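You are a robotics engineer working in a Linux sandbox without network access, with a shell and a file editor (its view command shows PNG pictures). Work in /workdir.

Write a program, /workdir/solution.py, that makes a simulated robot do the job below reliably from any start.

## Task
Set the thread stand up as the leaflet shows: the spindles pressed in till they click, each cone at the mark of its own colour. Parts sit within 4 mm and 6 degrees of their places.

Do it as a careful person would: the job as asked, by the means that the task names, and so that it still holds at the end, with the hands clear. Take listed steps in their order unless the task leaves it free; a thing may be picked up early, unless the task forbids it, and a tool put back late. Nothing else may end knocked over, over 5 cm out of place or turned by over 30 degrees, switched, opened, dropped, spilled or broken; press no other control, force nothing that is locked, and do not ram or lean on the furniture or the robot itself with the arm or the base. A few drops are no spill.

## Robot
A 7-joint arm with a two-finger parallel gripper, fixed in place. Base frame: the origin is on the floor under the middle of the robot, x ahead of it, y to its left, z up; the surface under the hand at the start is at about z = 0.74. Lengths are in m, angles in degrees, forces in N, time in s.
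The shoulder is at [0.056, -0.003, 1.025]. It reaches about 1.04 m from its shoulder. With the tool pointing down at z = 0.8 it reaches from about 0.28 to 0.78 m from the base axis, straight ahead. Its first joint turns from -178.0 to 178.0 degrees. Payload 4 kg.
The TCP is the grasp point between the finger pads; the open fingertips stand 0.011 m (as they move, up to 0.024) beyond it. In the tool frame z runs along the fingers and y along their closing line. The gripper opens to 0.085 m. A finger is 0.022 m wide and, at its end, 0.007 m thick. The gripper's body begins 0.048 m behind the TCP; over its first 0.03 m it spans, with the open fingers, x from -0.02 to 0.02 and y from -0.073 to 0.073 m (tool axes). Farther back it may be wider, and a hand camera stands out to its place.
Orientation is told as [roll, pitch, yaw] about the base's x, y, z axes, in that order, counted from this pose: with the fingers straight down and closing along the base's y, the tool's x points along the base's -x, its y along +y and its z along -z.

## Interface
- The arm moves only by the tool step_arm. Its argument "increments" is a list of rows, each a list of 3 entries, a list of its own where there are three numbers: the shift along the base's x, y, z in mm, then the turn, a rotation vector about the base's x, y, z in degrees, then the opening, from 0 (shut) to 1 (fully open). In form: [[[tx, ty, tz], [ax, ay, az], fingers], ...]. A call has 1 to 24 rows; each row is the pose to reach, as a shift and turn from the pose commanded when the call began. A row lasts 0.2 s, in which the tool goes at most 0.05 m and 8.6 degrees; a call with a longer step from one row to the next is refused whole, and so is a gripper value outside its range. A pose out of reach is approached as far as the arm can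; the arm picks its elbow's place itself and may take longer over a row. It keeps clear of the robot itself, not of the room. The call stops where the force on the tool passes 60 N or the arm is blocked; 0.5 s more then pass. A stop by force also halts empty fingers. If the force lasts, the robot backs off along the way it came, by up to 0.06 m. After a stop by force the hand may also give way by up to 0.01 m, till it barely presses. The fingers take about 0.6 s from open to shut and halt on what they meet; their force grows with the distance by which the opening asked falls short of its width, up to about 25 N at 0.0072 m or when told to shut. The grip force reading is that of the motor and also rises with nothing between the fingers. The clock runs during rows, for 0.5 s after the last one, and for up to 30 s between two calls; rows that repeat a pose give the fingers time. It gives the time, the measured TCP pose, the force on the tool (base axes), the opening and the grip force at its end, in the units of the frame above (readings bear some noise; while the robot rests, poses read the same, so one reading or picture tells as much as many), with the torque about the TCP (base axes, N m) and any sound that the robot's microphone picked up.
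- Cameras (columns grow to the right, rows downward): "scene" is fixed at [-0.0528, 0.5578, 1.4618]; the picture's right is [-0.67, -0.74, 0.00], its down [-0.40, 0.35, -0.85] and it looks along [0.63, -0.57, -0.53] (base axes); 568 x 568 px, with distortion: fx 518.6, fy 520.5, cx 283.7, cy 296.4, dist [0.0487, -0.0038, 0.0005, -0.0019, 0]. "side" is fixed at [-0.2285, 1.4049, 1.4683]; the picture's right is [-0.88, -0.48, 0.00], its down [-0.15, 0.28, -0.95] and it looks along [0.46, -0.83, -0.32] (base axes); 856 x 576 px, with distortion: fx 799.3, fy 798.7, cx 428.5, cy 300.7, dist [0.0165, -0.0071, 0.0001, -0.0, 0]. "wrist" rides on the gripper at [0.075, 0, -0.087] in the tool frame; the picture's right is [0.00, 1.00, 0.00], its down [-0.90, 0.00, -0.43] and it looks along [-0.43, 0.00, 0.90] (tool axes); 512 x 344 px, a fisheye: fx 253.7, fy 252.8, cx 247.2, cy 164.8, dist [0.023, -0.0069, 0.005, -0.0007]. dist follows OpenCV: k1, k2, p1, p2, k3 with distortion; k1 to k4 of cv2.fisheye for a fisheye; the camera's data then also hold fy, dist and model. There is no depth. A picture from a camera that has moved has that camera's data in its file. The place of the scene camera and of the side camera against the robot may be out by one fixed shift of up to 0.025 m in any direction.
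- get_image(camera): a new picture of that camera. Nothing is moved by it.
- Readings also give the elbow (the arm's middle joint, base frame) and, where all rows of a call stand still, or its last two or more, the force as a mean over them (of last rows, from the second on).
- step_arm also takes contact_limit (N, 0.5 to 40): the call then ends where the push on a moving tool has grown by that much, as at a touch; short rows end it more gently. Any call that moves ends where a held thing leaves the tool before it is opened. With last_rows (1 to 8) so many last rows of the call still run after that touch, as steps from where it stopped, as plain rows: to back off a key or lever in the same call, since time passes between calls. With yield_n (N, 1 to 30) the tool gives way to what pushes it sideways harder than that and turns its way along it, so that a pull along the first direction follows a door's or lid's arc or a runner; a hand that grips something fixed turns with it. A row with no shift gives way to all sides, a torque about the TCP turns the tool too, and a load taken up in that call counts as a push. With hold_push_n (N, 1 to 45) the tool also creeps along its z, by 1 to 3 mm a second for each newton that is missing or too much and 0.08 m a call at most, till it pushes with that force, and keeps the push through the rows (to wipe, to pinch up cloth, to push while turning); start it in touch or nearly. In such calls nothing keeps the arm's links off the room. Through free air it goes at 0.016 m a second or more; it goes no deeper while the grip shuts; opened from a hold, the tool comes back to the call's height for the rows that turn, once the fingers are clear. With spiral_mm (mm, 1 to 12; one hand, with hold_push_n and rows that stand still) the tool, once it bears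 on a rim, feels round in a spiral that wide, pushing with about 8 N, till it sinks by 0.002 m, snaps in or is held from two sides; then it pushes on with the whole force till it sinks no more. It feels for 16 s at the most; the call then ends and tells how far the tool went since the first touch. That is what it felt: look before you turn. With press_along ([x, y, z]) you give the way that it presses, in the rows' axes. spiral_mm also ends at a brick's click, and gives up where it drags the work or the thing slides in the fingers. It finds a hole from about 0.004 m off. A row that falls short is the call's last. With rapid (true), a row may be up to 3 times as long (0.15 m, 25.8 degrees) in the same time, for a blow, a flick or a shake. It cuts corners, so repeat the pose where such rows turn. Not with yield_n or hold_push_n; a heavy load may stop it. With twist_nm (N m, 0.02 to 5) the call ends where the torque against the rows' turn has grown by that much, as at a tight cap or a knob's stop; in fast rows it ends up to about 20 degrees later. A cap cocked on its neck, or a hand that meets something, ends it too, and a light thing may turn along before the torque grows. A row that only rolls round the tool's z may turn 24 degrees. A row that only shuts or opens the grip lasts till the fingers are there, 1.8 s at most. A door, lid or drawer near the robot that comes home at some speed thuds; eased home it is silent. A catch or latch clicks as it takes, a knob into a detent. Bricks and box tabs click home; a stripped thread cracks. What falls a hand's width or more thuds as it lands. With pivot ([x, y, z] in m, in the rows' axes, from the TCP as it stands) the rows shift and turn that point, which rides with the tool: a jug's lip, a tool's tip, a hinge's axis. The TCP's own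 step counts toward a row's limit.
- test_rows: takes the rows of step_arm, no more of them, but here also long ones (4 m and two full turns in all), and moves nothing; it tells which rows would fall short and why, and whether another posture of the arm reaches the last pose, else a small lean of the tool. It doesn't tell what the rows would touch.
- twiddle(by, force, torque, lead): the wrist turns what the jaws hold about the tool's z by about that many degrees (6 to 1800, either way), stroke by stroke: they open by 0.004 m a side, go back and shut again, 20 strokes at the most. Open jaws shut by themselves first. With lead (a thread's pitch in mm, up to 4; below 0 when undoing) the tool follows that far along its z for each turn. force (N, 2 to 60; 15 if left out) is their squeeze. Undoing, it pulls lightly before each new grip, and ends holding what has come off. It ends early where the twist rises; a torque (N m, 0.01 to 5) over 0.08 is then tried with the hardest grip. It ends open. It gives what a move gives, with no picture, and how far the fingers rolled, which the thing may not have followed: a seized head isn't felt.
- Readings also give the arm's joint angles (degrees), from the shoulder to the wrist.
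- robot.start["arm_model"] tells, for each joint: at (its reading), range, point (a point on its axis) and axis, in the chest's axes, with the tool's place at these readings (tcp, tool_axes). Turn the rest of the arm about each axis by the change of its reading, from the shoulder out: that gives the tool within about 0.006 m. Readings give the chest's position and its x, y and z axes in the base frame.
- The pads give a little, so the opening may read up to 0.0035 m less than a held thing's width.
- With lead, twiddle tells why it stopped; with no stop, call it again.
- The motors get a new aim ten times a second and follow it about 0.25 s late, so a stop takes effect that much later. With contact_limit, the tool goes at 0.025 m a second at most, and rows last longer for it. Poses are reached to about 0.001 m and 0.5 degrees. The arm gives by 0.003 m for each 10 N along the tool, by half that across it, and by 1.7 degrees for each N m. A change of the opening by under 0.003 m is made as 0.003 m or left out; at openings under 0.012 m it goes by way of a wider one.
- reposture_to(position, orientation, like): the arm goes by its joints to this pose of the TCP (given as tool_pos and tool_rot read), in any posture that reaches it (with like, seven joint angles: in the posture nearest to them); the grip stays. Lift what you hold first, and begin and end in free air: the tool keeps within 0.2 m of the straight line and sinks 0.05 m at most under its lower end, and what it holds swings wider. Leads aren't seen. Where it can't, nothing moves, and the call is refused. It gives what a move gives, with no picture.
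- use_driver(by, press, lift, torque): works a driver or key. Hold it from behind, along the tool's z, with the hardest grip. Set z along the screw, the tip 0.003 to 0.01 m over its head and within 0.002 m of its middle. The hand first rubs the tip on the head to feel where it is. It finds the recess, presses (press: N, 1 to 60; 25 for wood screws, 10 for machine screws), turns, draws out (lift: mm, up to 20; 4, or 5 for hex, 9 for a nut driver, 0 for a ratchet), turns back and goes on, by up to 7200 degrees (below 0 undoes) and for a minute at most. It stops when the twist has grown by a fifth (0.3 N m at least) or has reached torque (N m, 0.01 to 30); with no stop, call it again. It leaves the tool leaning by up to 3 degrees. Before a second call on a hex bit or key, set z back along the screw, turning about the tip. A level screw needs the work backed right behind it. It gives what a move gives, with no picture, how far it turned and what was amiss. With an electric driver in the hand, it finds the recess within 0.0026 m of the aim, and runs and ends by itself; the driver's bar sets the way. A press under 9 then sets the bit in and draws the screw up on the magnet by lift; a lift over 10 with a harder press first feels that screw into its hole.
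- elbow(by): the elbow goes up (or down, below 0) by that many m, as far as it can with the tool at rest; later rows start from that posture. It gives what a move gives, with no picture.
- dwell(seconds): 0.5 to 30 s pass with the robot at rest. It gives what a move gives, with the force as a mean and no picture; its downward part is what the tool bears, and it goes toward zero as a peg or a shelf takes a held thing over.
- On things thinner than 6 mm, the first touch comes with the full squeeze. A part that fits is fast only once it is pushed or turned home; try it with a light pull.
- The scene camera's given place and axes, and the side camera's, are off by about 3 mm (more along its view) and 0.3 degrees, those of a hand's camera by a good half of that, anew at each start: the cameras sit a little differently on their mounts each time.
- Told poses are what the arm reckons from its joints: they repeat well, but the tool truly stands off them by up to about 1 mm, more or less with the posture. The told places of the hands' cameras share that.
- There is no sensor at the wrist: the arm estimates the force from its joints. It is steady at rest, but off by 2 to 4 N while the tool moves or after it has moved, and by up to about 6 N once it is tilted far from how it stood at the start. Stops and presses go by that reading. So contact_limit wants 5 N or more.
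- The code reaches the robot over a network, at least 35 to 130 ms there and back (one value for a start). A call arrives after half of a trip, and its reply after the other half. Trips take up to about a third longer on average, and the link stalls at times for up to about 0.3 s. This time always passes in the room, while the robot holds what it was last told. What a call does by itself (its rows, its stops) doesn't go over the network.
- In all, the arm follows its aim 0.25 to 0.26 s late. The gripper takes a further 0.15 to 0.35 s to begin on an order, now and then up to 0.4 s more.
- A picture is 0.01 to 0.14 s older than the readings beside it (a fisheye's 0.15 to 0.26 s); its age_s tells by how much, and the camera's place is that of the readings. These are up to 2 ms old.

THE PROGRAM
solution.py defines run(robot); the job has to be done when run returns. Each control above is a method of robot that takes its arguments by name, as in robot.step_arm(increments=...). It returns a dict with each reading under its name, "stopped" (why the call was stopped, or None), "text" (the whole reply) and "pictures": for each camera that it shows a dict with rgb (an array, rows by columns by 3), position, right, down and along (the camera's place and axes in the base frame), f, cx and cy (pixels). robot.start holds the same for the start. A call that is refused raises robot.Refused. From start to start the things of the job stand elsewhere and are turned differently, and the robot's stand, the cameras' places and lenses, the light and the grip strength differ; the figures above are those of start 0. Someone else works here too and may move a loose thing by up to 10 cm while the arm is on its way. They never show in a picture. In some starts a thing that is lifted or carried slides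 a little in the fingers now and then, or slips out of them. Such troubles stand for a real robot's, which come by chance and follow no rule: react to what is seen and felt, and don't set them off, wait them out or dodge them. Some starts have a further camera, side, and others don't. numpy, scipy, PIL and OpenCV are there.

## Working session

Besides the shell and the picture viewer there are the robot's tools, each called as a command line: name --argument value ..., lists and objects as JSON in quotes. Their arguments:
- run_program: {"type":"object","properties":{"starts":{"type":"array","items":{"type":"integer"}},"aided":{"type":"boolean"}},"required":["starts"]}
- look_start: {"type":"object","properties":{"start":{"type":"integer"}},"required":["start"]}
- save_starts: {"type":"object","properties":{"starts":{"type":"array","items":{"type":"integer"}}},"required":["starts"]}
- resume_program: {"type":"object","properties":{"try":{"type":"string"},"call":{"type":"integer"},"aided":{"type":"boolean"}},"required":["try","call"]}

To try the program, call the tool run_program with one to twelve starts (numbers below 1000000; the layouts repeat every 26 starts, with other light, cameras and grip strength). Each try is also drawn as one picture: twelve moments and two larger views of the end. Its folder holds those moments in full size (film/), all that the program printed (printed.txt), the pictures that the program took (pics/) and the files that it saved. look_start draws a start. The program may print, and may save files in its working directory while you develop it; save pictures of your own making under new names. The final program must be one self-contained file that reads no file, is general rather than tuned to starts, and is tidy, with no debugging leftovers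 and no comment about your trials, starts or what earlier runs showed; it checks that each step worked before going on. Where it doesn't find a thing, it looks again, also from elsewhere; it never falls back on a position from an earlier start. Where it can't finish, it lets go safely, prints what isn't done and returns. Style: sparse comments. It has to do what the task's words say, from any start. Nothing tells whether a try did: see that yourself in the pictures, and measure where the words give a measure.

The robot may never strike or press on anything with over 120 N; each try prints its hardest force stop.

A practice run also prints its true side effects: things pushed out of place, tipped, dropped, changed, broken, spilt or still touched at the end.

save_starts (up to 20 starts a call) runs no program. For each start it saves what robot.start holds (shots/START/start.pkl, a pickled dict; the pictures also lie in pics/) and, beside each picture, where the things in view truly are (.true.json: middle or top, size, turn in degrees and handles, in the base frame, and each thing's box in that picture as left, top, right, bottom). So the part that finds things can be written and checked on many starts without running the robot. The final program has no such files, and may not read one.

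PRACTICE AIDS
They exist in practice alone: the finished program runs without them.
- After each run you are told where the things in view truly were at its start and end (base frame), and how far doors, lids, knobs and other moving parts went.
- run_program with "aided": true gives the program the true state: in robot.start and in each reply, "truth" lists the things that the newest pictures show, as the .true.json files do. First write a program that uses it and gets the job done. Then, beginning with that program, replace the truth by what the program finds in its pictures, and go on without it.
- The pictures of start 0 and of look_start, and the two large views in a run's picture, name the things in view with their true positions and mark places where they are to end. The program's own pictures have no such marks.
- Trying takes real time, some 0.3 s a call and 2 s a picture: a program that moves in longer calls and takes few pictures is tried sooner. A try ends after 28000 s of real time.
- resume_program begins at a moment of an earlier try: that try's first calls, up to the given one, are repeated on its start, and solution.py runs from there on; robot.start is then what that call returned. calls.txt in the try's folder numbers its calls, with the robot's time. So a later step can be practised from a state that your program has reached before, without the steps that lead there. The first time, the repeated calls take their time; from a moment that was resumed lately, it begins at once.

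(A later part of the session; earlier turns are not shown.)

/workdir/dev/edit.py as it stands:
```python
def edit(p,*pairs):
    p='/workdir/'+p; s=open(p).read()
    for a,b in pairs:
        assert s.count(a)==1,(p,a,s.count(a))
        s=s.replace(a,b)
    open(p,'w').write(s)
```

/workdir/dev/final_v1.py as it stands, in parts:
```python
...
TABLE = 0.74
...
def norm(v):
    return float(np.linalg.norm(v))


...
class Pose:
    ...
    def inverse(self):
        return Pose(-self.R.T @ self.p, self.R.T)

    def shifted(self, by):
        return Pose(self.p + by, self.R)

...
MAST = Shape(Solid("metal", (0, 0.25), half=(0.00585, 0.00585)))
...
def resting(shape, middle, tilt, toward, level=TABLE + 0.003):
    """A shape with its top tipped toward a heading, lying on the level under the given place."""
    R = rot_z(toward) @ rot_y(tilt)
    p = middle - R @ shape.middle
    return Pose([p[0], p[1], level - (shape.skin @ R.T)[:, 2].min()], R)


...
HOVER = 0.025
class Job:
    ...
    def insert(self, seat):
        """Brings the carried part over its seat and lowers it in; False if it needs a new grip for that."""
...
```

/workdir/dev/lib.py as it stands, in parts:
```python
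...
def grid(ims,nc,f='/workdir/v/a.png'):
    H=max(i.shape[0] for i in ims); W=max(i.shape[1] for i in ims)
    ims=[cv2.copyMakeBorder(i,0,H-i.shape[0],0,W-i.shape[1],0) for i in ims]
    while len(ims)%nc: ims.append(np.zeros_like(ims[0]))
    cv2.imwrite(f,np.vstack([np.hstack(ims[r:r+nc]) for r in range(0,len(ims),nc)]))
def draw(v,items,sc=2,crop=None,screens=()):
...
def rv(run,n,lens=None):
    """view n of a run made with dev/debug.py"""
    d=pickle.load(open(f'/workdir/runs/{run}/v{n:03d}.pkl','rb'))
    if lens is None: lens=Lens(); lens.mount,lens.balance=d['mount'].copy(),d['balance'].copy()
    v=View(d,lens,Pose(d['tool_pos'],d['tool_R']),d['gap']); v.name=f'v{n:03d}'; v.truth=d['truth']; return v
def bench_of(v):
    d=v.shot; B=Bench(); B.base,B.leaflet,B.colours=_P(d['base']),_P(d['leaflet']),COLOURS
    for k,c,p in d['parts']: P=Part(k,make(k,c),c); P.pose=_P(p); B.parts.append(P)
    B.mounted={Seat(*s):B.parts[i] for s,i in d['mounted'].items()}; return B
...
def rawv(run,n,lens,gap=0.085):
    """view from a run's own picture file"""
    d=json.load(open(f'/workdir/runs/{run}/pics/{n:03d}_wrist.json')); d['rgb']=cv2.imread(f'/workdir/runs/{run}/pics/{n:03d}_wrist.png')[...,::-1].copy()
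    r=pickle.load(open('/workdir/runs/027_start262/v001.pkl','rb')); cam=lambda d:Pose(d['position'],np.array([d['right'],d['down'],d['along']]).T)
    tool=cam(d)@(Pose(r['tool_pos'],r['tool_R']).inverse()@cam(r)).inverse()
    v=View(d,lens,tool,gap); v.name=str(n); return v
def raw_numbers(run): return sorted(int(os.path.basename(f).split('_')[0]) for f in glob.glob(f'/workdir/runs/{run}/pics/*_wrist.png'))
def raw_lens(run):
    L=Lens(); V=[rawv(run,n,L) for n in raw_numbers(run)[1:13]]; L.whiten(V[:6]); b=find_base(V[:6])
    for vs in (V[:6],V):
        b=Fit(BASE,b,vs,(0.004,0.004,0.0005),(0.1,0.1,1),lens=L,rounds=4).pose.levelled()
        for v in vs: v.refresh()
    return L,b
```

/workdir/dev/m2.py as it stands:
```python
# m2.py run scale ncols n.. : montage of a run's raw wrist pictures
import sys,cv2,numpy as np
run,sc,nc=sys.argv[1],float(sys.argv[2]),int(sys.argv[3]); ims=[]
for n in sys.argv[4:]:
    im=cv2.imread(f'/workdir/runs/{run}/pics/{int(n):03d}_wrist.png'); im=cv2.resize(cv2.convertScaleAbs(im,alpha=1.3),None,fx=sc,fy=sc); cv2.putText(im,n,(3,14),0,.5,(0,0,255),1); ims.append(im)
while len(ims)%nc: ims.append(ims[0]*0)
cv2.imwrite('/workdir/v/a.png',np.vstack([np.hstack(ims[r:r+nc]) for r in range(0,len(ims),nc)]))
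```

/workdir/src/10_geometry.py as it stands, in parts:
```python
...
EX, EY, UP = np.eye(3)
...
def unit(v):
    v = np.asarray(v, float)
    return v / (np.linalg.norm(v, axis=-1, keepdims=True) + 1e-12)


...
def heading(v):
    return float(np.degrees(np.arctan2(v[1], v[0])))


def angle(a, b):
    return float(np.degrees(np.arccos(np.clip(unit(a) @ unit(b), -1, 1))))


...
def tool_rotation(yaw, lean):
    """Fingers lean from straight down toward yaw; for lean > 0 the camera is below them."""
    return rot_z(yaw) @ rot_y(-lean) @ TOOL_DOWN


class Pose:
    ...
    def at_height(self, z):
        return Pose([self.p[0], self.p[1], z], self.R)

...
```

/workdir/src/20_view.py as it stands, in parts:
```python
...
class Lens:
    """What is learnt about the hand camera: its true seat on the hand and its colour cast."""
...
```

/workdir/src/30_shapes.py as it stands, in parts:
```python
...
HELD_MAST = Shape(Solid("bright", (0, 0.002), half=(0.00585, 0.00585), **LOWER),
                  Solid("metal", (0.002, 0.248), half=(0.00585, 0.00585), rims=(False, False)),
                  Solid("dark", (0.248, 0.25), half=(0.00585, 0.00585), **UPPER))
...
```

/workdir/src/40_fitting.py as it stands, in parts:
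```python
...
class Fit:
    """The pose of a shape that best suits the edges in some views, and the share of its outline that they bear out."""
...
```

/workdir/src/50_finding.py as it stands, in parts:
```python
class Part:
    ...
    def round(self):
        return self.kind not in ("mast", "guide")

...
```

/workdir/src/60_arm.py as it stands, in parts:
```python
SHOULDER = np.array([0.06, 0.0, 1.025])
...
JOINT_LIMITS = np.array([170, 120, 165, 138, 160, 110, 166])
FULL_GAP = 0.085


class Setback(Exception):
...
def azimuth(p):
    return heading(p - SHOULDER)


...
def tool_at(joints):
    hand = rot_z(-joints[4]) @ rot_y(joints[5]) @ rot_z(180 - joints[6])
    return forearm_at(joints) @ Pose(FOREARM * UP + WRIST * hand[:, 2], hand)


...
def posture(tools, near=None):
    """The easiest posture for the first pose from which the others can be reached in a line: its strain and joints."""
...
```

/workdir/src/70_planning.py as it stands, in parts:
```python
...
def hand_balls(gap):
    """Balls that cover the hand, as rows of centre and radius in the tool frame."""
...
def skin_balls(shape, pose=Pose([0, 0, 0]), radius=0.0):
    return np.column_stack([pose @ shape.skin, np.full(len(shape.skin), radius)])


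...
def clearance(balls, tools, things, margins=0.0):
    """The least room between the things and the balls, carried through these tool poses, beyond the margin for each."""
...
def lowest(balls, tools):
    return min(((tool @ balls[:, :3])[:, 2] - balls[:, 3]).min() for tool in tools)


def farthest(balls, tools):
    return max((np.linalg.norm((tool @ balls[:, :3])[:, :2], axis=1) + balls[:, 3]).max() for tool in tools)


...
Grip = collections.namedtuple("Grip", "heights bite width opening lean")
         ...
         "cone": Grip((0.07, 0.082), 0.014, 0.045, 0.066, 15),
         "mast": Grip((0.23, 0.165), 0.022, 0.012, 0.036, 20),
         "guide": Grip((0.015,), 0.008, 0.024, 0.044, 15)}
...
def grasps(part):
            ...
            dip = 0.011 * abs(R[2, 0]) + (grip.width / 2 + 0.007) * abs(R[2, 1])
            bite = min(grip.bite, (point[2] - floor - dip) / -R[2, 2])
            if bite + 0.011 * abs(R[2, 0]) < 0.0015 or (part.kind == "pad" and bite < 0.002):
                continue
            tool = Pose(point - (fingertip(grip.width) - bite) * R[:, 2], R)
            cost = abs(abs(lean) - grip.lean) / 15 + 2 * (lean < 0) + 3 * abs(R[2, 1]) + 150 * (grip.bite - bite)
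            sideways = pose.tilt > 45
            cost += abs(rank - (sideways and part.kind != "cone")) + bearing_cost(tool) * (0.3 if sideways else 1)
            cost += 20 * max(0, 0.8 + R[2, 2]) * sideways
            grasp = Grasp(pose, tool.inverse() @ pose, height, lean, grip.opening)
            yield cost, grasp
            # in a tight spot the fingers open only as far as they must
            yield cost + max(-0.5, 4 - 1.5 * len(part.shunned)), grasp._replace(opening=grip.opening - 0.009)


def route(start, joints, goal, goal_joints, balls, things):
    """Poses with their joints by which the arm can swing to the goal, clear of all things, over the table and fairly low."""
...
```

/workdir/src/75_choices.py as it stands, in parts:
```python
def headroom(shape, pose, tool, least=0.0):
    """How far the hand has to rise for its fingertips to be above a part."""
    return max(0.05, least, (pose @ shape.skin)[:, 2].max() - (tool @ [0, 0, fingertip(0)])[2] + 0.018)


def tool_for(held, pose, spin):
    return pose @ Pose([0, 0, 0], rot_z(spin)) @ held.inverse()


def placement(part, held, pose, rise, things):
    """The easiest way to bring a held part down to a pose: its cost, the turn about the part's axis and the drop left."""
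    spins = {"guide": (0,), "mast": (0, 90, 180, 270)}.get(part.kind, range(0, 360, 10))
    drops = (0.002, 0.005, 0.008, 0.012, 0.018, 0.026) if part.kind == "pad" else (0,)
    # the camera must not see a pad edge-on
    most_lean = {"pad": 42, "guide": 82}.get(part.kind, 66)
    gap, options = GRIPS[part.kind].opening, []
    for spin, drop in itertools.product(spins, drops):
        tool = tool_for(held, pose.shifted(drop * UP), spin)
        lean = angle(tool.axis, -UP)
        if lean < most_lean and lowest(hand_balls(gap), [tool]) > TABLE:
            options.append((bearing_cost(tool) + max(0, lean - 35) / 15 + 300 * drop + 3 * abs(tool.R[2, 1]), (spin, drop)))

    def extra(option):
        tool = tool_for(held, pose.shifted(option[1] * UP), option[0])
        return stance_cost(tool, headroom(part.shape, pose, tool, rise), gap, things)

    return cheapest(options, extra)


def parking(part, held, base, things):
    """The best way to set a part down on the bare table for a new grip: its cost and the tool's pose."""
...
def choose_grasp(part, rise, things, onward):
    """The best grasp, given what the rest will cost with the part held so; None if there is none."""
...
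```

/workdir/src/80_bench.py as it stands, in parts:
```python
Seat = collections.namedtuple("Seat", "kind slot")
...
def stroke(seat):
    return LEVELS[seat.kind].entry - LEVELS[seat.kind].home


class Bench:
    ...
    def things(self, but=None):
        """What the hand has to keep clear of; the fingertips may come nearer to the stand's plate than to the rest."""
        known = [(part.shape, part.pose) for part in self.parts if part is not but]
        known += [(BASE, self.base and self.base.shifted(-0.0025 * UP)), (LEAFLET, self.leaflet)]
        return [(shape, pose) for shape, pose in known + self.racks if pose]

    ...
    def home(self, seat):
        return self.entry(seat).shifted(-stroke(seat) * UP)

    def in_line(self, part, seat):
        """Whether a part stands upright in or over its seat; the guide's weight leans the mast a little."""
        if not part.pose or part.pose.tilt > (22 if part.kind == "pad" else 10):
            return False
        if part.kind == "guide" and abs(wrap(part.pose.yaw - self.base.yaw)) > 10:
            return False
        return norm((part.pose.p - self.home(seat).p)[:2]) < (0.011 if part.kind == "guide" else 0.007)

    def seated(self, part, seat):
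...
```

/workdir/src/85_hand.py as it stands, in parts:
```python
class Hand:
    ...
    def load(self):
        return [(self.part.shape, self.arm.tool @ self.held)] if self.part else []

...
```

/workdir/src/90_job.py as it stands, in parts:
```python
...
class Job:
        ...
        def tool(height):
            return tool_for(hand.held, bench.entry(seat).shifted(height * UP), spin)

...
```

```bash
cd /workdir && python3 - <<'EOF'
exec(open('/workdir/dev/lib.py').read())
run='031_start332'; L=Lens()
for n in raw_numbers(run):
    if 470<n<640:
        v=rawv(run,n,L); t=v.tool; print(n,(t.p*1e3).round(),'lean %.0f head %.0f'%(angle(t.axis,-UP),heading(t.axis)),'camside',(t.R[:,0]).round(2))
EOF
python3 dev/m2.py 031_start332 0.75 4 537 541 544 549 555 557 563 573 575 578 581 588
```

```text
472 [ 720. -328. 1041.] lean 25 head -43 camside [-0.57  0.7  -0.42]
475 [ 683. -346. 1065.] lean 20 head -46 camside [-0.54  0.77 -0.34]
477 [ 715. -324. 1042.] lean 20 head -47 camside [-0.53  0.78 -0.34]
480 [ 679. -342. 1066.] lean 19 head -55 camside [-0.44  0.84 -0.32]
482 [ 714. -323. 1041.] lean 19 head -55 camside [-0.44  0.84 -0.32]
486 [ 679. -342. 1064.] lean 21 head -65 camside [-0.36  0.86 -0.36]
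488 [ 716. -326. 1039.] lean 21 head -65 camside [-0.36  0.86 -0.36]
491 [ 714. -324.  992.] lean 23 head -63 camside [-0.36  0.85 -0.4 ]
494 [ 713. -324. 1052.] lean 23 head -63 camside [-0.36  0.85 -0.4 ]
507 [ 474. -100. 1001.] lean 10 head 7 camside [-0.98 -0.11 -0.17]
514 [ 472.  -61. 1047.] lean 5 head 5 camside [-0.99 -0.11 -0.09]
516 [ 476. -101. 1021.] lean 5 head 6 camside [-0.99 -0.11 -0.09]
521 [ 337. -170. 1069.] lean 15 head 5 camside [-0.96 -0.08 -0.26]
524 [ 440. -105. 1080.] lean 0 head 31 camside [-1.   -0.08 -0.  ]
528 [ 369.  -54. 1068.] lean 15 head 5 camside [-0.96 -0.08 -0.26]
535 [ 411. -133.  846.] lean 17 head 14 camside [0.93 0.22 0.29]
537 [402. -94. 821.] lean 17 head 13 camside [0.93 0.22 0.28]
541 [402. -94. 767.] lean 16 head 12 camside [0.93 0.23 0.28]
544 [401. -94. 822.] lean 16 head 12 camside [0.93 0.23 0.28]
555 [435.   5. 806.] lean 15 head -105 camside [-0.26 -0.93  0.25]
561 [372. -71. 827.] lean 37 head -105 camside [-0.22 -0.77  0.6 ]
563 [411. -82. 803.] lean 37 head -105 camside [-0.22 -0.77  0.6 ]
571 [ 423. -193.  842.] lean 39 head 74 camside [0.21 0.75 0.63]
573 [ 384. -182.  817.] lean 39 head 74 camside [0.21 0.75 0.63]
578 [ 385. -182.  767.] lean 40 head 74 camside [0.21 0.74 0.64]
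581 [ 384. -181.  816.] lean 40 head 74 camside [0.21 0.74 0.64]
588 [ 655. -101. 1025.] lean 44 head 0 camside [-0.72  0.   -0.69]
590 [ 654. -100. 1004.] lean 48 head 0 camside [-0.67  0.   -0.75]
612 [ 655. -100. 1023.] lean 48 head -0 camside [-0.66  0.   -0.75]
614 [ 654. -100. 1002.] lean 52 head 0 camside [-0.61 -0.   -0.79]
629 [ 653. -101. 1041.] lean 53 head -0 camside [-0.61  0.01 -0.8 ]
634 [ 652.  -60. 1066.] lean 53 head -0 camside [-0.61  0.01 -0.8 ]
635 [ 652.  -60. 1066.] lean 53 head -0 camside [-0.61  0.01 -0.8 ]
637 [ 653.  -20. 1091.] lean 53 head -0 camside [-0.61  0.01 -0.8 ][ WARN:0@0.030] global loadsave.cpp:275 findDecoder imread_('/workdir/runs/031_start332/pics/549_wrist.png'): can't open/read file: check file path/integrity
Traceback (most recent call last):
  File "/workdir/dev/m2.py", line 5, in <module>
    im=cv2.imread(f'/workdir/runs/{run}/pics/{int(n):03d}_wrist.png'); im=cv2.resize(cv2.convertScaleAbs(im,alpha=1.3),None,fx=sc,fy=sc); cv2.putText(im,n,(3,14),0,.5,(0,0,255),1); ims.append(im)
                                                                          ~~~~~~~~~~^^^^^^^^^^^^^^^^^^^^^^^^^^^^^^^^^^^^^^^^^^^^^^^^^^^^
cv2.error: OpenCV(4.12.0) /io/opencv/modules/imgproc/src/resize.cpp:4208: error: (-215:Assertion failed) !ssize.empty() in function 'resize'
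```

```bash
cd /workdir && cat > dev/t71.py <<'EOF'
exec(open('/workdir/dev/lib.py').read())
run='031_start332'; L,b=raw_lens(run)
ims=[]
for n in (578,581,588,590,612,614):
    v=rawv(run,n,L,0.0105 if n>578 else 0.036); out=[]
    piv=np.array([0,0,0.018])
    for lean in range(34,68,2):
        best=None
        for h in np.arange(0.215,0.25,0.005):
            R=tool_rotation(0,lean).T; held=Pose(piv-R@[0,0,h],R); pose=v.tool@held; closing=v.tool.R@EY
            axes=np.column_stack([np.cross(closing,pose.axis),closing,pose.axis])
            f=Fit(HELD_MAST,pose,[v],(0.0008,0.0004,0.003),(0.4,0.3,0.01),axes,v.tool@piv)
            if best is None or f.support>best[0].support: best=(f,h)
        out.append((lean,best[0].support,best[1],best[0].pose))
    print(n,' '.join(f'{l}:{s:.2f}' for l,s,h,p in out)); l,s,h,p=max(out,key=lambda o:o[1]); print('   best',l,h,'foot',p.p*1e3,'tilt',p.tilt)
    ims.append(draw(v,[(HELD_MAST,p)],2)[:, 300:724])
grid(ims,3)
EOF
python3 dev/t71.py
```

```text
578 34:0.43 36:0.51 38:0.54 40:0.57 42:0.57 44:0.53 46:0.48 48:0.40 50:0.35 52:0.40 54:0.35 56:0.07 58:0.08 60:0.08 62:0.08 64:0.09 66:0.14
   best 40 0.25 foot [453.76  66.08 707.92] tilt 79.85878848462042
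581 34:0.58 36:0.62 38:0.65 40:0.63 42:0.59 44:0.51 46:0.40 48:0.32 50:0.23 52:0.12 54:0.07 56:0.12 58:0.12 60:0.09 62:0.09 64:0.08 66:0.06
   best 38 0.24500000000000002 foot [451.44  60.39 750.21] tilt 77.8410773076782
588 34:0.31 36:0.39 38:0.46 40:0.57 42:0.65 44:0.68 46:0.69 48:0.67 50:0.70 52:0.60 54:0.50 56:0.38 58:0.25 60:0.20 62:0.18 64:0.19 66:0.21
   best 50 0.24000000000000002 foot [ 642.42 -100.52  773.28] tilt 6.195684067043905
590 34:0.32 36:0.35 38:0.43 40:0.57 42:0.68 44:0.71 46:0.75 48:0.73 50:0.70 52:0.65 54:0.59 56:0.38 58:0.30 60:0.21 62:0.19 64:0.18 66:0.24
   best 46 0.215 foot [676.08 -99.9  777.18] tilt 2.1821865557338667
612 34:0.10 36:0.14 38:0.24 40:0.31 42:0.42 44:0.51 46:0.61 48:0.65 50:0.68 52:0.66 54:0.67 56:0.65 58:0.56 60:0.39 62:0.30 64:0.23 66:0.21
   best 50 0.24000000000000002 foot [ 661.14 -100.77  771.52] tilt 1.6553035372545832
614 34:0.11 36:0.17 38:0.22 40:0.30 42:0.44 44:0.56 46:0.66 48:0.76 50:0.72 52:0.69 54:0.65 56:0.59 58:0.54 60:0.41 62:0.28 64:0.25 66:0.19
   best 48 0.23500000000000001 foot [ 686.01 -101.29  755.7 ] tilt 4.338631021637898
```

```bash
cd /workdir && for r in runs/027_start2{62,65,68,74,77,80,81}; do echo "=== $r"; awk '/== mount mast/{p=1} /== mount guide/{p=0} p' $r/log.txt | grep -E "plan|SETBACK|TEST|sink|done|load|== |track mast" | cut -c1-170 | awk '{ if ($1=="load") {l=$0; n++} else { if (l) print l " (x" n ")"; l=""; n=0; print } }' | tail -22; done
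```

```text
=== runs/027_start262
== mount mast ('mast', None) try 1 t 838.2 call 522
 plan mast lean 25 h 0.23 at 646.2,-391.8,870.5 tilt 0.3 yaw 4.0 ERR 0.2,-1.8,-0.5 truetilt 0 trueyaw 9.0
  track mast proof 0.52 by 0.46,0.68 len 338,345 at 644.9,-390.8,872.3 tilt 0.4 yaw 8.3 ERR -1.1,-0.8,1.3 truetilt 0 trueyaw 9.0 
  track mast proof 0.59 by 0.47,0.66,0.59 len 339,346,461 at 644.6,-390.7,872.9 tilt 0.3 yaw 8.8 ERR -1.4,-0.7,1.9 truetilt 0 trueyaw 9.0 
  load True sup 0.46 foot moved -1.3,-0.3,0.7 at 645.2,-390.1,930.9 tilt 0.4 yaw 8.2 ERR -0.8,-0.1,1.9 truetilt 0 trueyaw 9.0 foot 644.8,-390.9,805.9 (x1)
!! TEST DROP mast 681.1,-208.6,1044.4
  load False sup 0.46 foot moved -1.3,-0.3,0.7 at 679.6,-208.9,936.8 tilt 1.4 yaw 2.1 ERR 1.6,-0.9,51.8 truetilt 0 trueyaw 2.0 foot 676.4,-209.2,811.8 (x1)
!! SETBACK the mast slipped from the fingers call 539
== search mast call 540
== mount mast ('mast', None) try 2 t 870.8 call 547
 plan mast lean 25 h 0.23 at 678.3,-208.7,885.0 tilt 0.3 yaw 1.6 ERR 0.3,-0.7,0.0 truetilt 0 trueyaw 2.0
  track mast proof 0.57 by 0.56,0.59 len 342,346 at 676.8,-208.3,887.1 tilt 0.3 yaw 0.6 ERR -1.2,-0.3,2.1 truetilt 0 trueyaw 2.0 
  track mast proof 0.59 by 0.56,0.59,0.61 len 341,346,460 at 676.7,-208.2,887.0 tilt 0.3 yaw 0.3 ERR -1.3,-0.2,2.0 truetilt 0 trueyaw 2.0 
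  load True sup 0.60 foot moved -0.5,-0.1,-3.3 at 672.4,-99.1,922.2 tilt 0.2 yaw 0.2 ERR -1.6,-0.1,5.2 truetilt 0 trueyaw 1.0 foot 672.0,-99.2,797.2 (x3)
 sink from entry 673.0,-100.0,788.1
 sink True short 4.1
  track mast proof 0.51 by 0.61,0.47 len 337,330 at 672.7,-100.8,886.9 tilt 0.3 yaw -0.5 ERR -1.3,-0.8,1.9 truetilt 0 trueyaw 1.0 
 done Seat(kind='mast', slot=None) True clicked False
=== runs/027_start265
== mount mast ('mast', None) try 1 t 1157.9 call 646
 plan mast lean 25 h 0.23 at 678.1,-403.4,870.6 tilt 0.1 yaw -3.8 ERR 1.1,-0.4,-0.4 truetilt 0 trueyaw 0.0
  track mast proof 0.47 by 0.45,0.54 len 344,397 at 679.1,-402.8,869.2 tilt 0.1 yaw 0.0 ERR 2.1,0.2,-1.8 truetilt 0 trueyaw 0.0 
  track mast proof 0.50 by 0.42,0.52,0.51 len 343,395,466 at 679.1,-402.8,868.1 tilt 0.3 yaw -0.5 ERR 2.1,0.2,-2.9 truetilt 0 trueyaw 0.0 
  load True sup 0.58 foot moved -0.1,0.4,-2.9 at 678.8,-402.6,927.8 tilt 0.4 yaw 0.3 ERR 1.8,0.4,-0.2 truetilt 0 trueyaw 0.0 foot 678.0,-402.7,802.8 (x1)
!! TEST DROP mast 699.1,-315.1,1040.6
  load False sup 0.58 foot moved -0.1,0.4,-2.9 at 698.1,-315.2,934.6 tilt 1.0 yaw -0.4 ERR 1.1,0.8,69.6 truetilt 0 trueyaw 0.0 foot 696.1,-315.1,809.6 (x1)
!! SETBACK the mast slipped from the fingers call 665
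== search mast call 666
== mount mast ('mast', None) try 2 t 1197.1 call 673
 plan mast lean 25 h 0.23 at 697.6,-315.3,864.3 tilt 0.0 yaw 1.9 ERR 0.6,0.7,-0.7 truetilt 0 trueyaw 0.0
  track mast proof 0.49 by 0.53,0.48 len 345,352 at 697.2,-315.1,865.0 tilt 0.1 yaw -0.6 ERR 0.2,0.9,-0.0 truetilt 0 trueyaw 0.0 
  track mast proof 0.46 by 0.55,0.46,0.42 len 346,352,468 at 697.3,-315.3,865.0 tilt 0.1 yaw 0.5 ERR 0.3,0.7,-0.0 truetilt 0 trueyaw 0.0 
  load True sup 0.57 foot moved -0.0,0.7,-0.1 at 674.7,-99.0,917.9 tilt 0.2 yaw -0.1 ERR 0.7,1.0,-0.1 truetilt 0 trueyaw 0.0 foot 675.0,-98.9,792.9 (x3)
 sink from entry 674.6,-99.5,787.0
 sink True short -0.1
  track mast proof 0.54 by 0.68,0.49 len 357,351 at 674.5,-99.7,884.7 tilt 0.1 yaw -0.5 ERR -0.5,0.3,-0.3 truetilt 0 trueyaw 0.0 
 done Seat(kind='mast', slot=None) True clicked False
=== runs/027_start268
== mount mast ('mast', None) try 1 t 921.6 call 556
 plan mast lean 20 h 0.23 at 641.4,-428.8,871.8 tilt 0.1 yaw 9.1 ERR -3.6,2.2,0.8 truetilt 0 trueyaw 11.0
  track mast proof 0.44 by 0.39,0.60 len 325,328 at 644.6,-430.3,871.3 tilt 0.1 yaw 10.0 ERR -0.4,0.7,0.3 truetilt 0 trueyaw 11.0 
  track mast proof 0.53 by 0.39,0.60,0.54 len 325,373,452 at 644.7,-430.4,871.6 tilt 0.1 yaw 11.4 ERR -0.3,0.6,0.6 truetilt 0 trueyaw 11.0 
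  load True sup 0.50 foot moved 0.1,0.9,0.2 at 644.5,-429.7,929.7 tilt 0.1 yaw 9.8 ERR -0.5,0.3,0.7 truetilt 0 trueyaw 11.0 foot 644.5,-429.6,804.7 (x1)
!! TEST DROP mast 683.7,-202.2,1046.7
  load False sup 0.50 foot moved 0.1,0.9,0.2 at 683.2,-201.8,940.0 tilt 0.6 yaw 0.7 ERR 0.2,-0.8,55.0 truetilt 0 trueyaw -1.0 foot 681.9,-201.4,815.0 (x1)
!! SETBACK the mast slipped from the fingers call 573
== search mast call 574
== mount mast ('mast', None) try 2 t 953.3 call 581
 plan mast lean 20 h 0.23 at 682.6,-200.7,884.5 tilt 0.1 yaw 2.1 ERR -0.4,0.3,-0.5 truetilt 0 trueyaw -1.0
  track mast proof 0.48 by 0.47,0.49 len 320,326 at 682.2,-200.6,885.0 tilt 0.2 yaw -0.3 ERR -0.8,0.4,0.0 truetilt 0 trueyaw -1.0 
  track mast proof 0.51 by 0.45,0.47,0.66 len 321,327,452 at 681.8,-200.6,885.8 tilt 0.3 yaw -0.1 ERR -1.2,0.4,0.8 truetilt 0 trueyaw -1.0 
  load True sup 0.59 foot moved -0.7,0.7,-0.3 at 673.7,-148.5,918.3 tilt 0.1 yaw -0.2 ERR -0.3,0.5,1.3 truetilt 0 trueyaw -1.0 foot 673.8,-148.3,793.3 (x3)
 sink from entry 673.6,-148.8,787.5
 sink True short 0.7
  track mast proof 0.54 by 0.63,0.50 len 330,326 at 673.0,-149.1,883.9 tilt 0.4 yaw -1.4 ERR -1.0,0.9,-1.1 truetilt 0 trueyaw 0.0 
 done Seat(kind='mast', slot=None) True clicked False
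=== runs/027_start274
== mount mast ('mast', None) try 1 t 980.9 call 577
 plan mast lean 20 h 0.23 at 675.4,-280.7,868.9 tilt 0.3 yaw 6.3 ERR 1.4,-0.7,-2.1 truetilt 0 trueyaw 9.0
  track mast proof 0.49 by 0.46,0.58 len 319,324 at 677.9,-281.2,868.2 tilt 0.3 yaw 9.2 ERR 3.9,-1.2,-2.8 truetilt 0 trueyaw 9.0 
  track mast proof 0.53 by 0.45,0.56,0.54 len 320,326,454 at 677.3,-281.0,869.6 tilt 0.4 yaw 10.3 ERR 3.3,-1.0,-1.4 truetilt 0 trueyaw 9.0 
  load True sup 0.39 foot moved 1.7,-0.5,-0.0 at 676.2,-282.3,927.7 tilt 0.1 yaw 9.2 ERR 2.2,-1.3,-1.3 truetilt 0 trueyaw 9.0 foot 676.1,-282.5,802.7 (x1)
!! TEST DROP mast 684.7,-55.8,1038.1
  load False sup 0.39 foot moved 1.7,-0.5,-0.0 at 684.2,-58.9,931.8 tilt 1.4 yaw 73.3 ERR 2.2,2.1,46.8 truetilt 0 trueyaw 74.0 foot 682.8,-61.5,806.8 (x1)
!! SETBACK the mast slipped from the fingers call 594
== search mast call 595
== mount mast ('mast', None) try 2 t 1015.9 call 602
 plan mast lean 25 h 0.23 at 685.2,-61.3,881.9 tilt 0.2 yaw -15.0 ERR 3.2,-0.3,-3.1 truetilt 0 trueyaw 74.0
  track mast proof 0.47 by 0.44,0.56 len 357,413 at 682.0,-61.8,888.0 tilt 0.2 yaw -18.0 ERR 0.0,-0.8,3.0 truetilt 0 trueyaw 74.0 
 plan mast lean 20 h 0.23 at 682.0,-61.8,888.0 tilt 0.2 yaw -18.0 ERR 0.0,-0.8,3.0 truetilt 0 trueyaw 74.0
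  track mast proof 0.42 by 0.38,0.53 len 312,317 at 683.3,-62.9,880.0 tilt 0.7 yaw -14.8 ERR 1.3,-1.9,-5.0 truetilt 0 trueyaw 74.0 
 plan mast lean 20 h 0.23 at 683.3,-62.9,880.0 tilt 0.7 yaw -14.8 ERR 1.3,-1.9,-5.0 truetilt 0 trueyaw 74.0
  track mast proof 0.59 by 0.57,0.65 len 331,339 at 684.2,-60.8,881.7 tilt 0.3 yaw -16.3 ERR 2.2,0.2,-3.3 truetilt 0 trueyaw 74.0 
  track mast proof 0.58 by 0.58,0.54,0.61 len 332,386,456 at 683.8,-61.5,883.3 tilt 0.1 yaw -16.8 ERR 1.8,-0.5,-1.7 truetilt 0 trueyaw 74.0 
  load True sup 0.51 foot moved -1.0,0.1,0.2 at 675.3,-0.6,917.2 tilt 0.1 yaw 90.0 ERR 1.3,0.4,-1.8 truetilt 0 trueyaw 90.0 foot 675.1,-0.5,792.2 (x3)
 sink from entry 675.5,-0.6,785.8
 sink True short -0.3
  track mast proof 0.54 by 0.64,0.51 len 332,326 at 675.4,0.1,883.1 tilt 0.2 yaw 88.7 ERR 1.4,0.1,-1.9 truetilt 0 trueyaw 90.0 
 done Seat(kind='mast', slot=None) True clicked False
=== runs/027_start277
== mount mast ('mast', None) try 1 t 953.0 call 576
 plan mast lean 25 h 0.23 at 661.6,-375.0,869.7 tilt 0.8 yaw -9.4 ERR 3.6,-3.0,-1.3 truetilt 0 trueyaw 4.0
  track mast proof 0.39 by 0.32,0.61 len 351,402 at 660.8,-373.2,867.1 tilt 0.3 yaw -5.1 ERR 2.8,-1.2,-3.9 truetilt 0 trueyaw 4.0 
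  track mast proof 0.57 by 0.32,0.61,0.62 len 350,402,471 at 660.9,-373.2,867.0 tilt 0.3 yaw -5.2 ERR 2.9,-1.2,-4.0 truetilt 0 trueyaw 4.0 
  load True sup 0.63 foot moved -0.1,-0.9,-2.9 at 660.3,-373.3,927.9 tilt 0.6 yaw -5.1 ERR 1.3,-0.3,-1.1 truetilt 0 trueyaw -3.0 foot 659.4,-372.5,803.0 (x1)
!! TEST DROP mast 672.0,-326.0,1035.3
  load False sup 0.63 foot moved -0.1,-0.9,-2.9 at 671.9,-326.2,930.8 tilt 0.6 yaw -4.6 ERR 0.9,-1.2,59.8 truetilt 0 trueyaw -7.0 foot 671.0,-325.2,805.9 (x1)
!! SETBACK the mast slipped from the fingers call 597
== search mast call 598
== mount mast ('mast', None) try 2 t 988.5 call 605
 plan mast lean 25 h 0.23 at 673.3,-324.9,868.1 tilt 0.3 yaw -5.4 ERR 2.3,0.1,-2.9 truetilt 0 trueyaw -7.0
  track mast proof 0.52 by 0.55,0.51 len 354,356 at 672.6,-326.0,867.2 tilt 0.4 yaw -3.8 ERR 1.6,-1.0,-3.8 truetilt 0 trueyaw -7.0 
  track mast proof 0.41 by 0.57,0.40,0.33 len 354,356,472 at 672.0,-325.7,867.5 tilt 0.4 yaw -5.0 ERR 1.0,-0.7,-3.5 truetilt 0 trueyaw -7.0 
  load True sup 0.54 foot moved -0.8,-0.0,-2.2 at 674.2,-99.2,918.6 tilt 0.2 yaw 0.6 ERR 0.2,-0.2,-1.4 truetilt 0 trueyaw -1.0 foot 674.5,-99.5,793.6 (x3)
 sink from entry 674.0,-99.6,787.2
 sink True short -1.3
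  track mast proof 0.52 by 0.65,0.47 len 354,353 at 674.2,-99.7,883.9 tilt 0.3 yaw -0.3 ERR 0.2,0.3,-1.1 truetilt 0 trueyaw 0.0 
 done Seat(kind='mast', slot=None) True clicked False
=== runs/027_start280
 plan mast lean 30 h 0.23 at 681.1,-359.7,869.7 tilt 0.0 yaw -21.2 ERR 2.1,-1.7,-1.3 truetilt 0 trueyaw 11.0
  track mast proof 0.14 by 0.38,0.06 len 342,356 at 675.7,-354.8,874.5 tilt 0.2 yaw -19.1 ERR -3.3,3.2,3.5 truetilt 0 trueyaw 11.0 LOST
!! SETBACK the mast is not where it was seen call 591
== search mast call 592
== mount mast ('mast', None) try 2 t 1030.3 call 599
 plan mast lean 25 h 0.23 at 677.5,-356.9,872.0 tilt 0.2 yaw 9.1 ERR -1.5,1.1,1.0 truetilt 0 trueyaw 11.0
  track mast proof 0.53 by 0.50,0.62 len 342,393 at 679.2,-358.0,870.4 tilt 0.2 yaw 10.4 ERR 0.2,0.0,-0.6 truetilt 0 trueyaw 11.0 
  track mast proof 0.58 by 0.50,0.61,0.58 len 343,347,466 at 678.8,-357.8,870.9 tilt 0.2 yaw 10.6 ERR -0.2,0.2,-0.1 truetilt 0 trueyaw 11.0 
  load True sup 0.48 foot moved 0.8,0.4,-0.0 at 678.0,-357.4,928.7 tilt 0.2 yaw 10.3 ERR -0.0,0.6,-0.3 truetilt 0 trueyaw 11.0 foot 678.1,-357.8,803.7 (x1)
!! TEST DROP mast 683.8,-140.1,1043.2
  load False sup 0.48 foot moved 0.8,0.4,-0.0 at 683.9,-140.5,937.0 tilt 0.6 yaw 1.6 ERR 0.9,0.5,52.0 truetilt 0 trueyaw 1.0 foot 682.6,-140.4,812.0 (x1)
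!! SETBACK the mast slipped from the fingers call 615
== search mast call 616
== mount mast ('mast', None) try 3 t 1061.3 call 623
 plan mast lean 25 h 0.23 at 682.8,-139.3,884.8 tilt 0.2 yaw 1.6 ERR -0.2,1.7,-0.2 truetilt 0 trueyaw 1.0
  track mast proof 0.53 by 0.55,0.53 len 346,350 at 683.4,-140.0,884.8 tilt 0.2 yaw 0.3 ERR 0.4,1.0,-0.2 truetilt 0 trueyaw 1.0 
  track mast proof 0.54 by 0.55,0.49,0.57 len 346,350,465 at 682.8,-139.8,885.4 tilt 0.2 yaw -0.1 ERR -0.2,1.2,0.4 truetilt 0 trueyaw 1.0 
  load True sup 0.44 foot moved -0.1,0.2,0.6 at 672.2,-98.6,917.9 tilt 0.1 yaw 0.3 ERR -0.8,0.4,-0.1 truetilt 0 trueyaw 1.0 foot 672.5,-98.6,792.9 (x3)
 sink from entry 672.8,-98.7,787.3
 sink True short -0.3
  track mast proof 0.48 by 0.52,0.47 len 346,345 at 674.6,-99.9,883.5 tilt 0.2 yaw -0.6 ERR 0.6,0.1,-1.5 truetilt 0 trueyaw 0.0 
 done Seat(kind='mast', slot=None) True clicked False
=== runs/027_start281
== mount mast ('mast', None) try 1 t 997.6 call 597
 plan mast lean 25 h 0.23 at 665.6,-365.7,870.9 tilt 0.3 yaw 14.1 ERR 0.6,-0.7,-0.1 truetilt 0 trueyaw 13.0
  track mast proof 0.46 by 0.42,0.56 len 346,352 at 664.8,-365.7,872.6 tilt 0.3 yaw 10.7 ERR -0.2,-0.7,1.6 truetilt 0 trueyaw 13.0 
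  track mast proof 0.50 by 0.40,0.55,0.51 len 346,399,465 at 665.0,-365.6,871.9 tilt 0.3 yaw 12.2 ERR -0.0,-0.6,0.9 truetilt 0 trueyaw 13.0 
  load True sup 0.43 foot moved 0.1,-0.0,0.4 at 664.9,-365.0,929.2 tilt 0.1 yaw 10.9 ERR -0.1,-0.0,0.2 truetilt 0 trueyaw 12.0 foot 665.1,-365.2,804.2 (x1)
!! TEST DROP mast 685.3,-180.7,1044.5
  load False sup 0.43 foot moved 0.1,-0.0,0.4 at 684.5,-180.6,936.4 tilt 1.2 yaw 2.1 ERR 2.5,-1.6,51.4 truetilt 0 trueyaw -1.0 foot 681.8,-180.7,811.4 (x1)
!! SETBACK the mast slipped from the fingers call 614
== search mast call 615
== mount mast ('mast', None) try 2 t 1028.1 call 622
 plan mast lean 25 h 0.23 at 682.1,-180.1,885.3 tilt 0.2 yaw -1.2 ERR 0.1,-1.1,0.3 truetilt 0 trueyaw -1.0
  track mast proof 0.51 by 0.51,0.53 len 344,350 at 683.0,-179.5,884.7 tilt 0.1 yaw -2.2 ERR 1.0,-0.5,-0.3 truetilt 0 trueyaw -1.0 
  track mast proof 0.53 by 0.51,0.50,0.61 len 344,351,467 at 682.9,-179.6,885.2 tilt 0.1 yaw -1.1 ERR 0.9,-0.6,0.2 truetilt 0 trueyaw -1.0 
  load True sup 0.56 foot moved 0.2,0.9,-0.4 at 675.1,-99.8,917.7 tilt 0.1 yaw -0.0 ERR 1.1,0.2,0.7 truetilt 0 trueyaw 1.0 foot 675.2,-100.0,792.7 (x3)
 sink from entry 674.9,-100.1,787.3
 sink True short 0.3
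  track mast proof 0.50 by 0.66,0.45 len 356,353 at 674.1,-100.3,885.9 tilt 0.1 yaw -1.0 ERR 0.1,-0.3,0.9 truetilt 0 trueyaw 1.0 
 done Seat(kind='mast', slot=None) True clicked False
```

```bash
cd /workdir && rm -rf /tmp/src_v1 && cp -r src /tmp/src_v1
python3 - <<'EOF'
import sys; sys.path.insert(0,'dev')
from edit import edit
edit('src/70_planning.py',('"mast": Grip((0.23, 0.165), 0.022','"mast": Grip((0.23, 0.125, 0.18), 0.022'))
edit('src/60_arm.py',('FULL_GAP = 0.085\n','FULL_GAP = 0.085\nCAMERA = np.array([0.075, 0.0, -0.087])\n'))
edit('src/75_choices.py',('''    spins = {"guide": (0,), "mast": (0, 90, 180, 270)}.get(part.kind, range(0, 360, 10))
    drops =''','''    if part.kind == "mast" and pose.tilt < 45 and not foot_in_view(held):
        return np.inf, None
    spins = {"guide": (0,), "mast": (0, 90, 180, 270)}.get(part.kind, range(0, 360, 10))
    drops ='''),
('''def placement(part''','''def foot_in_view(held):
    """Whether the foot of a part that is held so shows between the fingertips and the picture's upper edge."""
    x, _, z = held.p - CAMERA
    return -28 < np.degrees(np.arctan2(x, z)) < 10


def placement(part'''))
edit('src/80_bench.py',('''        return norm((part.pose.p - self.home(seat).p)[:2]) < (0.011 if part.kind == "guide" else 0.007)
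''','''        off = part.pose.p - self.home(seat).p
        return off[2] > -0.012 and norm(off[:2]) < (0.011 if part.kind == "guide" else 0.007)
'''))
EOF
cat > dev/t72.py <<'EOF'
# planner on lying / leaning masts
exec(open('/workdir/dev/lib.py').read())
rng=np.random.default_rng(int(sys.argv[1]))
for run in ('027_start262','027_start274'):
    n=[int(l.split()[1][1:]) for l in open(f'/workdir/runs/{run}/log.txt').read().split('== mount mast')[1].splitlines() if l.strip().startswith('pic v')][0]
    B=bench_of(rv(run,n)); P=[p for p in B.parts if p.kind=='mast'][0]; seat=Seat('mast',None); things=B.things(but=P)
    for k in range(8):
        while True:
            P.pose=resting(MAST,np.array([rng.uniform(.42,.72),B.base.p[1]+rng.uniform(-.4,.1),0]),90,rng.uniform(0,360),TABLE+0.003)
            if clearance(skin_balls(MAST),[P.pose],things)>0.004: break
        if k==0: P.pose=resting(MAST,B.base@[-0.14,0,0],90,azimuth(B.base@[-0.14,0,0])+90,TABLE)
        t=time.time(); g=choose_grasp(P,0,things,lambda held:placement(P,held,B.home(seat),stroke(seat)+HOVER,things)[0]); how='direct'
        if not g: g=choose_grasp(P,0,things,lambda held:parking(P,held,B.base,things)[0]); how='park'
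        s=f'{P.middle} head {heading(P.pose.axis):.0f} '
        if g:
            tool=g.pose@g.held.inverse(); lift=headroom(MAST,g.pose,tool); a=tool.shifted(lift*UP); qa=posture([a,tool])[1]
            if how=='direct': c,(spin,drop)=placement(P,g.held,B.home(seat),stroke(seat)+HOVER,things); t2=tool_for(g.held,B.home(seat),spin); up=stroke(seat)+HOVER
            else: c,t2=parking(P,g.held,B.base,things); up=.04; spin=None
            b=t2.shifted(up*UP); qb=posture([b,t2],qa)[1]; balls=np.vstack([hand_balls(0.011),skin_balls(MAST,g.held,0.003)])
            r=route(a,qa,b,qb,balls,things)
            s+=f'{how} h {g.height} lean {g.lean} cost {c:.1f} spin {spin} toolhead {heading(t2.axis):.0f} room {clearance(balls,[b],things)*1e3:.0f} route {r and len(r)}'
        print(s,f'{time.time()-t:.1f}s',flush=True)
EOF
timeout 550 python3 dev/t72.py 1
```

```text
[ 0.47 -0.1   0.75] head 76 direct h 0.125 lean 55 cost 2.1 spin 0 toolhead 0 room 25 route 3 0.5s
[ 0.43 -0.12  0.75] head -166 direct h 0.125 lean 55 cost 2.1 spin 0 toolhead 0 room 25 route 2 0.2s
[ 0.48 -0.37  0.75] head -90 direct h 0.18 lean 40 cost 1.1 spin 0 toolhead 0 room 25 route 3 0.7s
[ 0.5  -0.26  0.75] head -7 direct h 0.125 lean 55 cost 2.1 spin 0 toolhead 0 room 25 route None 0.7s
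[ 0.43 -0.24  0.75] head 165 direct h 0.125 lean 55 cost 2.1 spin 0 toolhead 0 room 25 route 3 0.4s
[ 0.44 -0.18  0.75] head -53 direct h 0.125 lean 55 cost 2.1 spin 0 toolhead 0 room 25 route 2 0.3s
[ 0.6  -0.37  0.75] head -58 direct h 0.125 lean 50 cost 1.8 spin 0 toolhead 0 room 25 route 3 0.5s
[ 0.46 -0.09  0.75] head -114 direct h 0.125 lean 55 cost 2.1 spin 0 toolhead 0 room 24 route 3 0.3s
[ 0.47 -0.    0.75] head 90 direct h 0.125 lean 55 cost 2.5 spin 90 toolhead 90 room 25 route 3 0.4s
[ 0.48 -0.36  0.75] head -52 direct h 0.125 lean 55 cost 2.5 spin 90 toolhead 90 room 25 route 3 0.6s
[ 0.48 -0.08  0.75] head -70 direct h 0.125 lean 55 cost 2.5 spin 90 toolhead 90 room 25 route 2 0.5s
[ 0.71 -0.33  0.75] head 174 direct h 0.125 lean 55 cost 2.5 spin 90 toolhead 90 room 25 route 3 0.7s
[ 0.43 -0.07  0.75] head -29 direct h 0.125 lean 55 cost 2.5 spin 90 toolhead 90 room 25 route 3 0.7s
[ 0.49 -0.02  0.75] head 76 direct h 0.125 lean 55 cost 2.5 spin 90 toolhead 90 room 25 route 3 0.5s
[ 0.67 -0.37  0.75] head -63 direct h 0.18 lean 40 cost 1.5 spin 90 toolhead 90 room 25 route None 1.3s
[ 0.47 -0.21  0.75] head 114 direct h 0.125 lean 55 cost 2.5 spin 90 toolhead 90 room 25 route 3 1.0s
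```

```bash
cd /workdir && python3 - <<'EOF'
import sys; sys.path.insert(0,'dev')
from edit import edit
edit('src/70_planning.py',('''            cost += 20 * max(0, 0.8 + R[2, 2]) * sideways
''','''            cost += 20 * max(0, 0.8 + R[2, 2]) * sideways
            # off its middle, the mast's weight turns it in the fingers
            cost += 80 * norm((point - part.middle)[:2]) * (part.kind == "mast")
'''))
EOF
sed -i 's/^            r=route(a,qa,b,qb,balls,things)$/            r=route(a,qa,b,qb,balls,things)\n            if not r: pickle.dump((a.p,a.R,qa,b.p,b.R,qb,balls,run,n),open(f"\/tmp\/rf{run}_{sys.argv[1]}_{k}.pk","wb")); s+=f"\\n   qa {qa.round()} qb {qb.round()} "/' dev/t72.py
(timeout 550 python3 dev/t72.py 1 | grep -B1 -E "None|park|0.18 |0.23 " &  timeout 550 python3 dev/t72.py 2 ; wait)
```

```text
[ 0.47 -0.1   0.75] head 76 direct h 0.125 lean 55 cost 2.1 spin 0 toolhead 0 room 25 route 3 0.5s
[ 0.48 -0.47  0.75] head 99 direct h 0.125 lean 55 cost 2.1 spin 0 toolhead 0 room 25 route 3 0.6s
[ 0.48 -0.06  0.75] head -115 direct h 0.125 lean 55 cost 2.1 spin 0 toolhead 0 room 24 route 2 0.3s
[ 0.52 -0.24  0.75] head 78 direct h 0.125 lean 50 cost 1.8 spin 0 toolhead 0 room 25 route 3 0.4s
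[ 0.45 -0.48  0.75] head -107 direct h 0.125 lean 55 cost 2.1 spin 0 toolhead 0 room 25 route 3 0.6s
[ 0.45 -0.49  0.75] head -60 direct h 0.125 lean 55 cost 2.1 spin 0 toolhead 0 room 25 route 3 0.7s
[ 0.45 -0.28  0.75] head 176 direct h 0.125 lean 55 cost 2.1 spin 0 toolhead 0 room 25 route 3 0.3s
[ 0.51 -0.04  0.75] head -78 direct h 0.125 lean 55 cost 2.1 spin 0 toolhead 0 room 25 route 3 0.5s
[ 0.47 -0.    0.75] head 90 direct h 0.125 lean 55 cost 2.5 spin 90 toolhead 90 room 25 route 3 0.4s
[ 0.48 -0.18  0.75] head 109 direct h 0.125 lean 55 cost 2.5 spin 90 toolhead 90 room 25 route 2 0.4s
[ 0.6  -0.26  0.75] head -33 direct h 0.125 lean 55 cost 2.5 spin 90 toolhead 90 room 25 route 3 0.7s
[ 0.71 -0.37  0.75] head 75  0.4s
[ 0.5  -0.26  0.75] head -7 
   qa [ -25.   37.   25.  126. -109.   36.  137.] qb [ -17.   27.    0.  122. -148.   27.  -20.] direct h 0.125 lean 55 cost 2.1 spin 0 toolhead 0 room 25 route None 0.4s
[ 0.43 -0.24  0.75] head 165 direct h 0.125 lean 55 cost 2.1 spin 0 toolhead 0 room 25 route 3 0.3s
[ 0.44 -0.18  0.75] head -53 direct h 0.125 lean 55 cost 2.1 spin 0 toolhead 0 room 25 route 2 0.2s
--
[ 0.67 -0.37  0.75] head -63 
   qa [ -11.   50.   -0.  101.  100.   38. -142.] qb [-20.  54.   0.  40. -38.  99. -72.] direct h 0.18 lean 40 cost 1.5 spin 90 toolhead 90 room 25 route None 0.9s
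[ 0.48 -0.17  0.75] head -119 direct h 0.125 lean 55 cost 2.5 spin 90 toolhead 90 room 25 route 3 0.3s
[0.44 0.09 0.75] head -139 direct h 0.125 lean 55 cost 2.5 spin 90 toolhead 90 room 25 route 3 0.5s
[ 0.45 -0.27  0.75] head -137 direct h 0.125 lean 55 cost 2.5 spin 90 toolhead 90 room 25 route 3 0.3s
[ 0.71 -0.38  0.75] head -42 direct h 0.125 lean 55 cost 2.5 spin 90 toolhead 90 room 25 route 3 0.4s
```

```bash
cd /workdir && cat > dev/t73.py <<'EOF'
exec(open('/workdir/dev/lib.py').read())
for f in sorted(glob.glob('/tmp/rf*.pk')):
    ap,aR,qa,bp,bR,qb,balls,run,n=pickle.load(open(f,'rb')); a,b=Pose(ap,aR),Pose(bp,bR)
    B=bench_of(rv(run,n)); P=[p for p in B.parts if p.kind=='mast'][0]; things=B.things(but=P); print(f,a.p,b.p,'leaflet',B.leaflet.p)
    def aside(tool, height, radius):
        out = (tool.p - SHOULDER) * (1, 1, 0)
        return tool.at_height(max(tool.p[2], height)).shifted(-unit(out) * max(0, norm(out) - radius))
    for rise in (.13,.19,.26,.34):
        for rad in (1,.52,.42):
            A,Bb=aside(a,a.p[2]+rise,rad),aside(b,a.p[2]+rise,rad); q1,q2=posture([A],qa)[1],posture([Bb],qb)[1]
            if q1 is None or q2 is None: print(rise,rad,'no posture',q1 is None,q2 is None); continue
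            out=[]
            for x,y in ((qa,q1),(q1,q2),(q2,qb)):
                T=[tool_at(x+s*(y-x)) for s in np.linspace(0,1,40)]
                out.append('low %.2f far %.2f clr %3.0f dq %3.0f'%(lowest(balls,T),farthest(balls,T),1e3*clearance(balls,T,things),np.abs(x-y).max()))
            print(rise,rad,' | '.join(out))
EOF
python3 dev/t73.py
```

```text
/tmp/rf027_start262_1_3.pk [ 0.49 -0.26  0.82] [ 0.65 -0.1   0.95] leaflet [ 0.78 -0.09  0.74]
0.13 1 low 0.79 far 0.69 clr  13 dq  55 | low 0.81 far 0.73 clr  22 dq 102 | low 0.81 far 0.69 clr  25 dq   0
0.13 0.52 low 0.79 far 0.69 clr  13 dq  55 | low 0.81 far 0.70 clr -16 dq  97 | low 0.81 far 0.69 clr -22 dq  14
0.13 0.42 no posture False True
0.19 1 low 0.79 far 0.69 clr   5 dq  73 | low 0.87 far 0.74 clr  33 dq 103 | low 0.81 far 0.69 clr  25 dq  19
0.19 0.52 low 0.79 far 0.69 clr   5 dq  73 | low 0.87 far 0.71 clr  -4 dq  97 | low 0.81 far 0.69 clr -12 dq  16
0.19 0.42 no posture False True
0.26 1 low 0.79 far 0.71 clr   7 dq  85 | low 0.94 far 0.73 clr  50 dq 138 | low 0.81 far 0.70 clr  25 dq  65
0.26 0.52 low 0.79 far 0.71 clr   7 dq  85 | low 0.94 far 0.72 clr  50 dq 131 | low 0.81 far 0.69 clr  17 dq  59
0.26 0.42 low 0.79 far 0.70 clr  23 dq  90 | low 0.94 far 0.62 clr  50 dq 151 | low 0.81 far 0.69 clr -17 dq 143
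0.34 1 low 0.79 far 0.74 clr  12 dq  93 | low 1.02 far 0.73 clr  50 dq 175 | low 0.81 far 0.70 clr  25 dq 112
0.34 0.52 low 0.79 far 0.74 clr  12 dq  93 | low 1.00 far 0.71 clr  50 dq 154 | low 0.81 far 0.70 clr  25 dq 111
0.34 0.42 low 0.79 far 0.72 clr  25 dq 105 | low 0.84 far 0.63 clr  50 dq 288 | low 0.81 far 0.69 clr  14 dq 158
/tmp/rf027_start274_1_6.pk [ 0.63 -0.3   0.82] [ 0.67 -0.02  1.01] leaflet [ 0.78 -0.    0.74]
0.13 1 low 0.79 far 0.88 clr  24 dq  29 | low 0.73 far 0.88 clr -18 dq 115 | low 0.81 far 0.76 clr  24 dq   0
0.13 0.52 low 0.79 far 0.88 clr  24 dq  26 | low 0.74 far 0.75 clr   2 dq 124 | low 0.81 far 0.76 clr -25 dq  29
0.13 0.42 low 0.79 far 0.88 clr  24 dq  35 | low 0.75 far 0.65 clr  50 dq 124 | low 0.81 far 0.76 clr -25 dq  50
0.19 1 low 0.79 far 0.89 clr  24 dq  42 | low 0.75 far 0.88 clr -10 dq 105 | low 0.81 far 0.76 clr  24 dq   0
0.19 0.52 low 0.79 far 0.88 clr  24 dq  33 | low 0.75 far 0.75 clr   2 dq 111 | low 0.81 far 0.76 clr -25 dq  29
0.19 0.42 low 0.79 far 0.88 clr  24 dq  43 | low 0.76 far 0.65 clr  50 dq 110 | low 0.81 far 0.76 clr -25 dq  50
0.26 1 low 0.79 far 0.89 clr  24 dq  57 | low 0.81 far 0.88 clr  17 dq  96 | low 0.81 far 0.76 clr  24 dq  13
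0.26 0.52 low 0.79 far 0.88 clr  24 dq  45 | low 0.82 far 0.75 clr  15 dq  99 | low 0.81 far 0.76 clr -15 dq  21
0.26 0.42 low 0.79 far 0.88 clr  24 dq  96 | low 0.82 far 0.65 clr  50 dq 104 | low 0.81 far 0.76 clr -21 dq  43
0.34 1 no posture False True
0.34 0.52 low 0.79 far 0.88 clr  24 dq  61 | low 0.90 far 0.75 clr  50 dq  91 | low 0.81 far 0.76 clr   4 dq  17
0.34 0.42 low 0.79 far 0.88 clr  24 dq 123 | low 0.89 far 0.65 clr  50 dq 123 | low 0.81 far 0.76 clr  -8 dq  32
```

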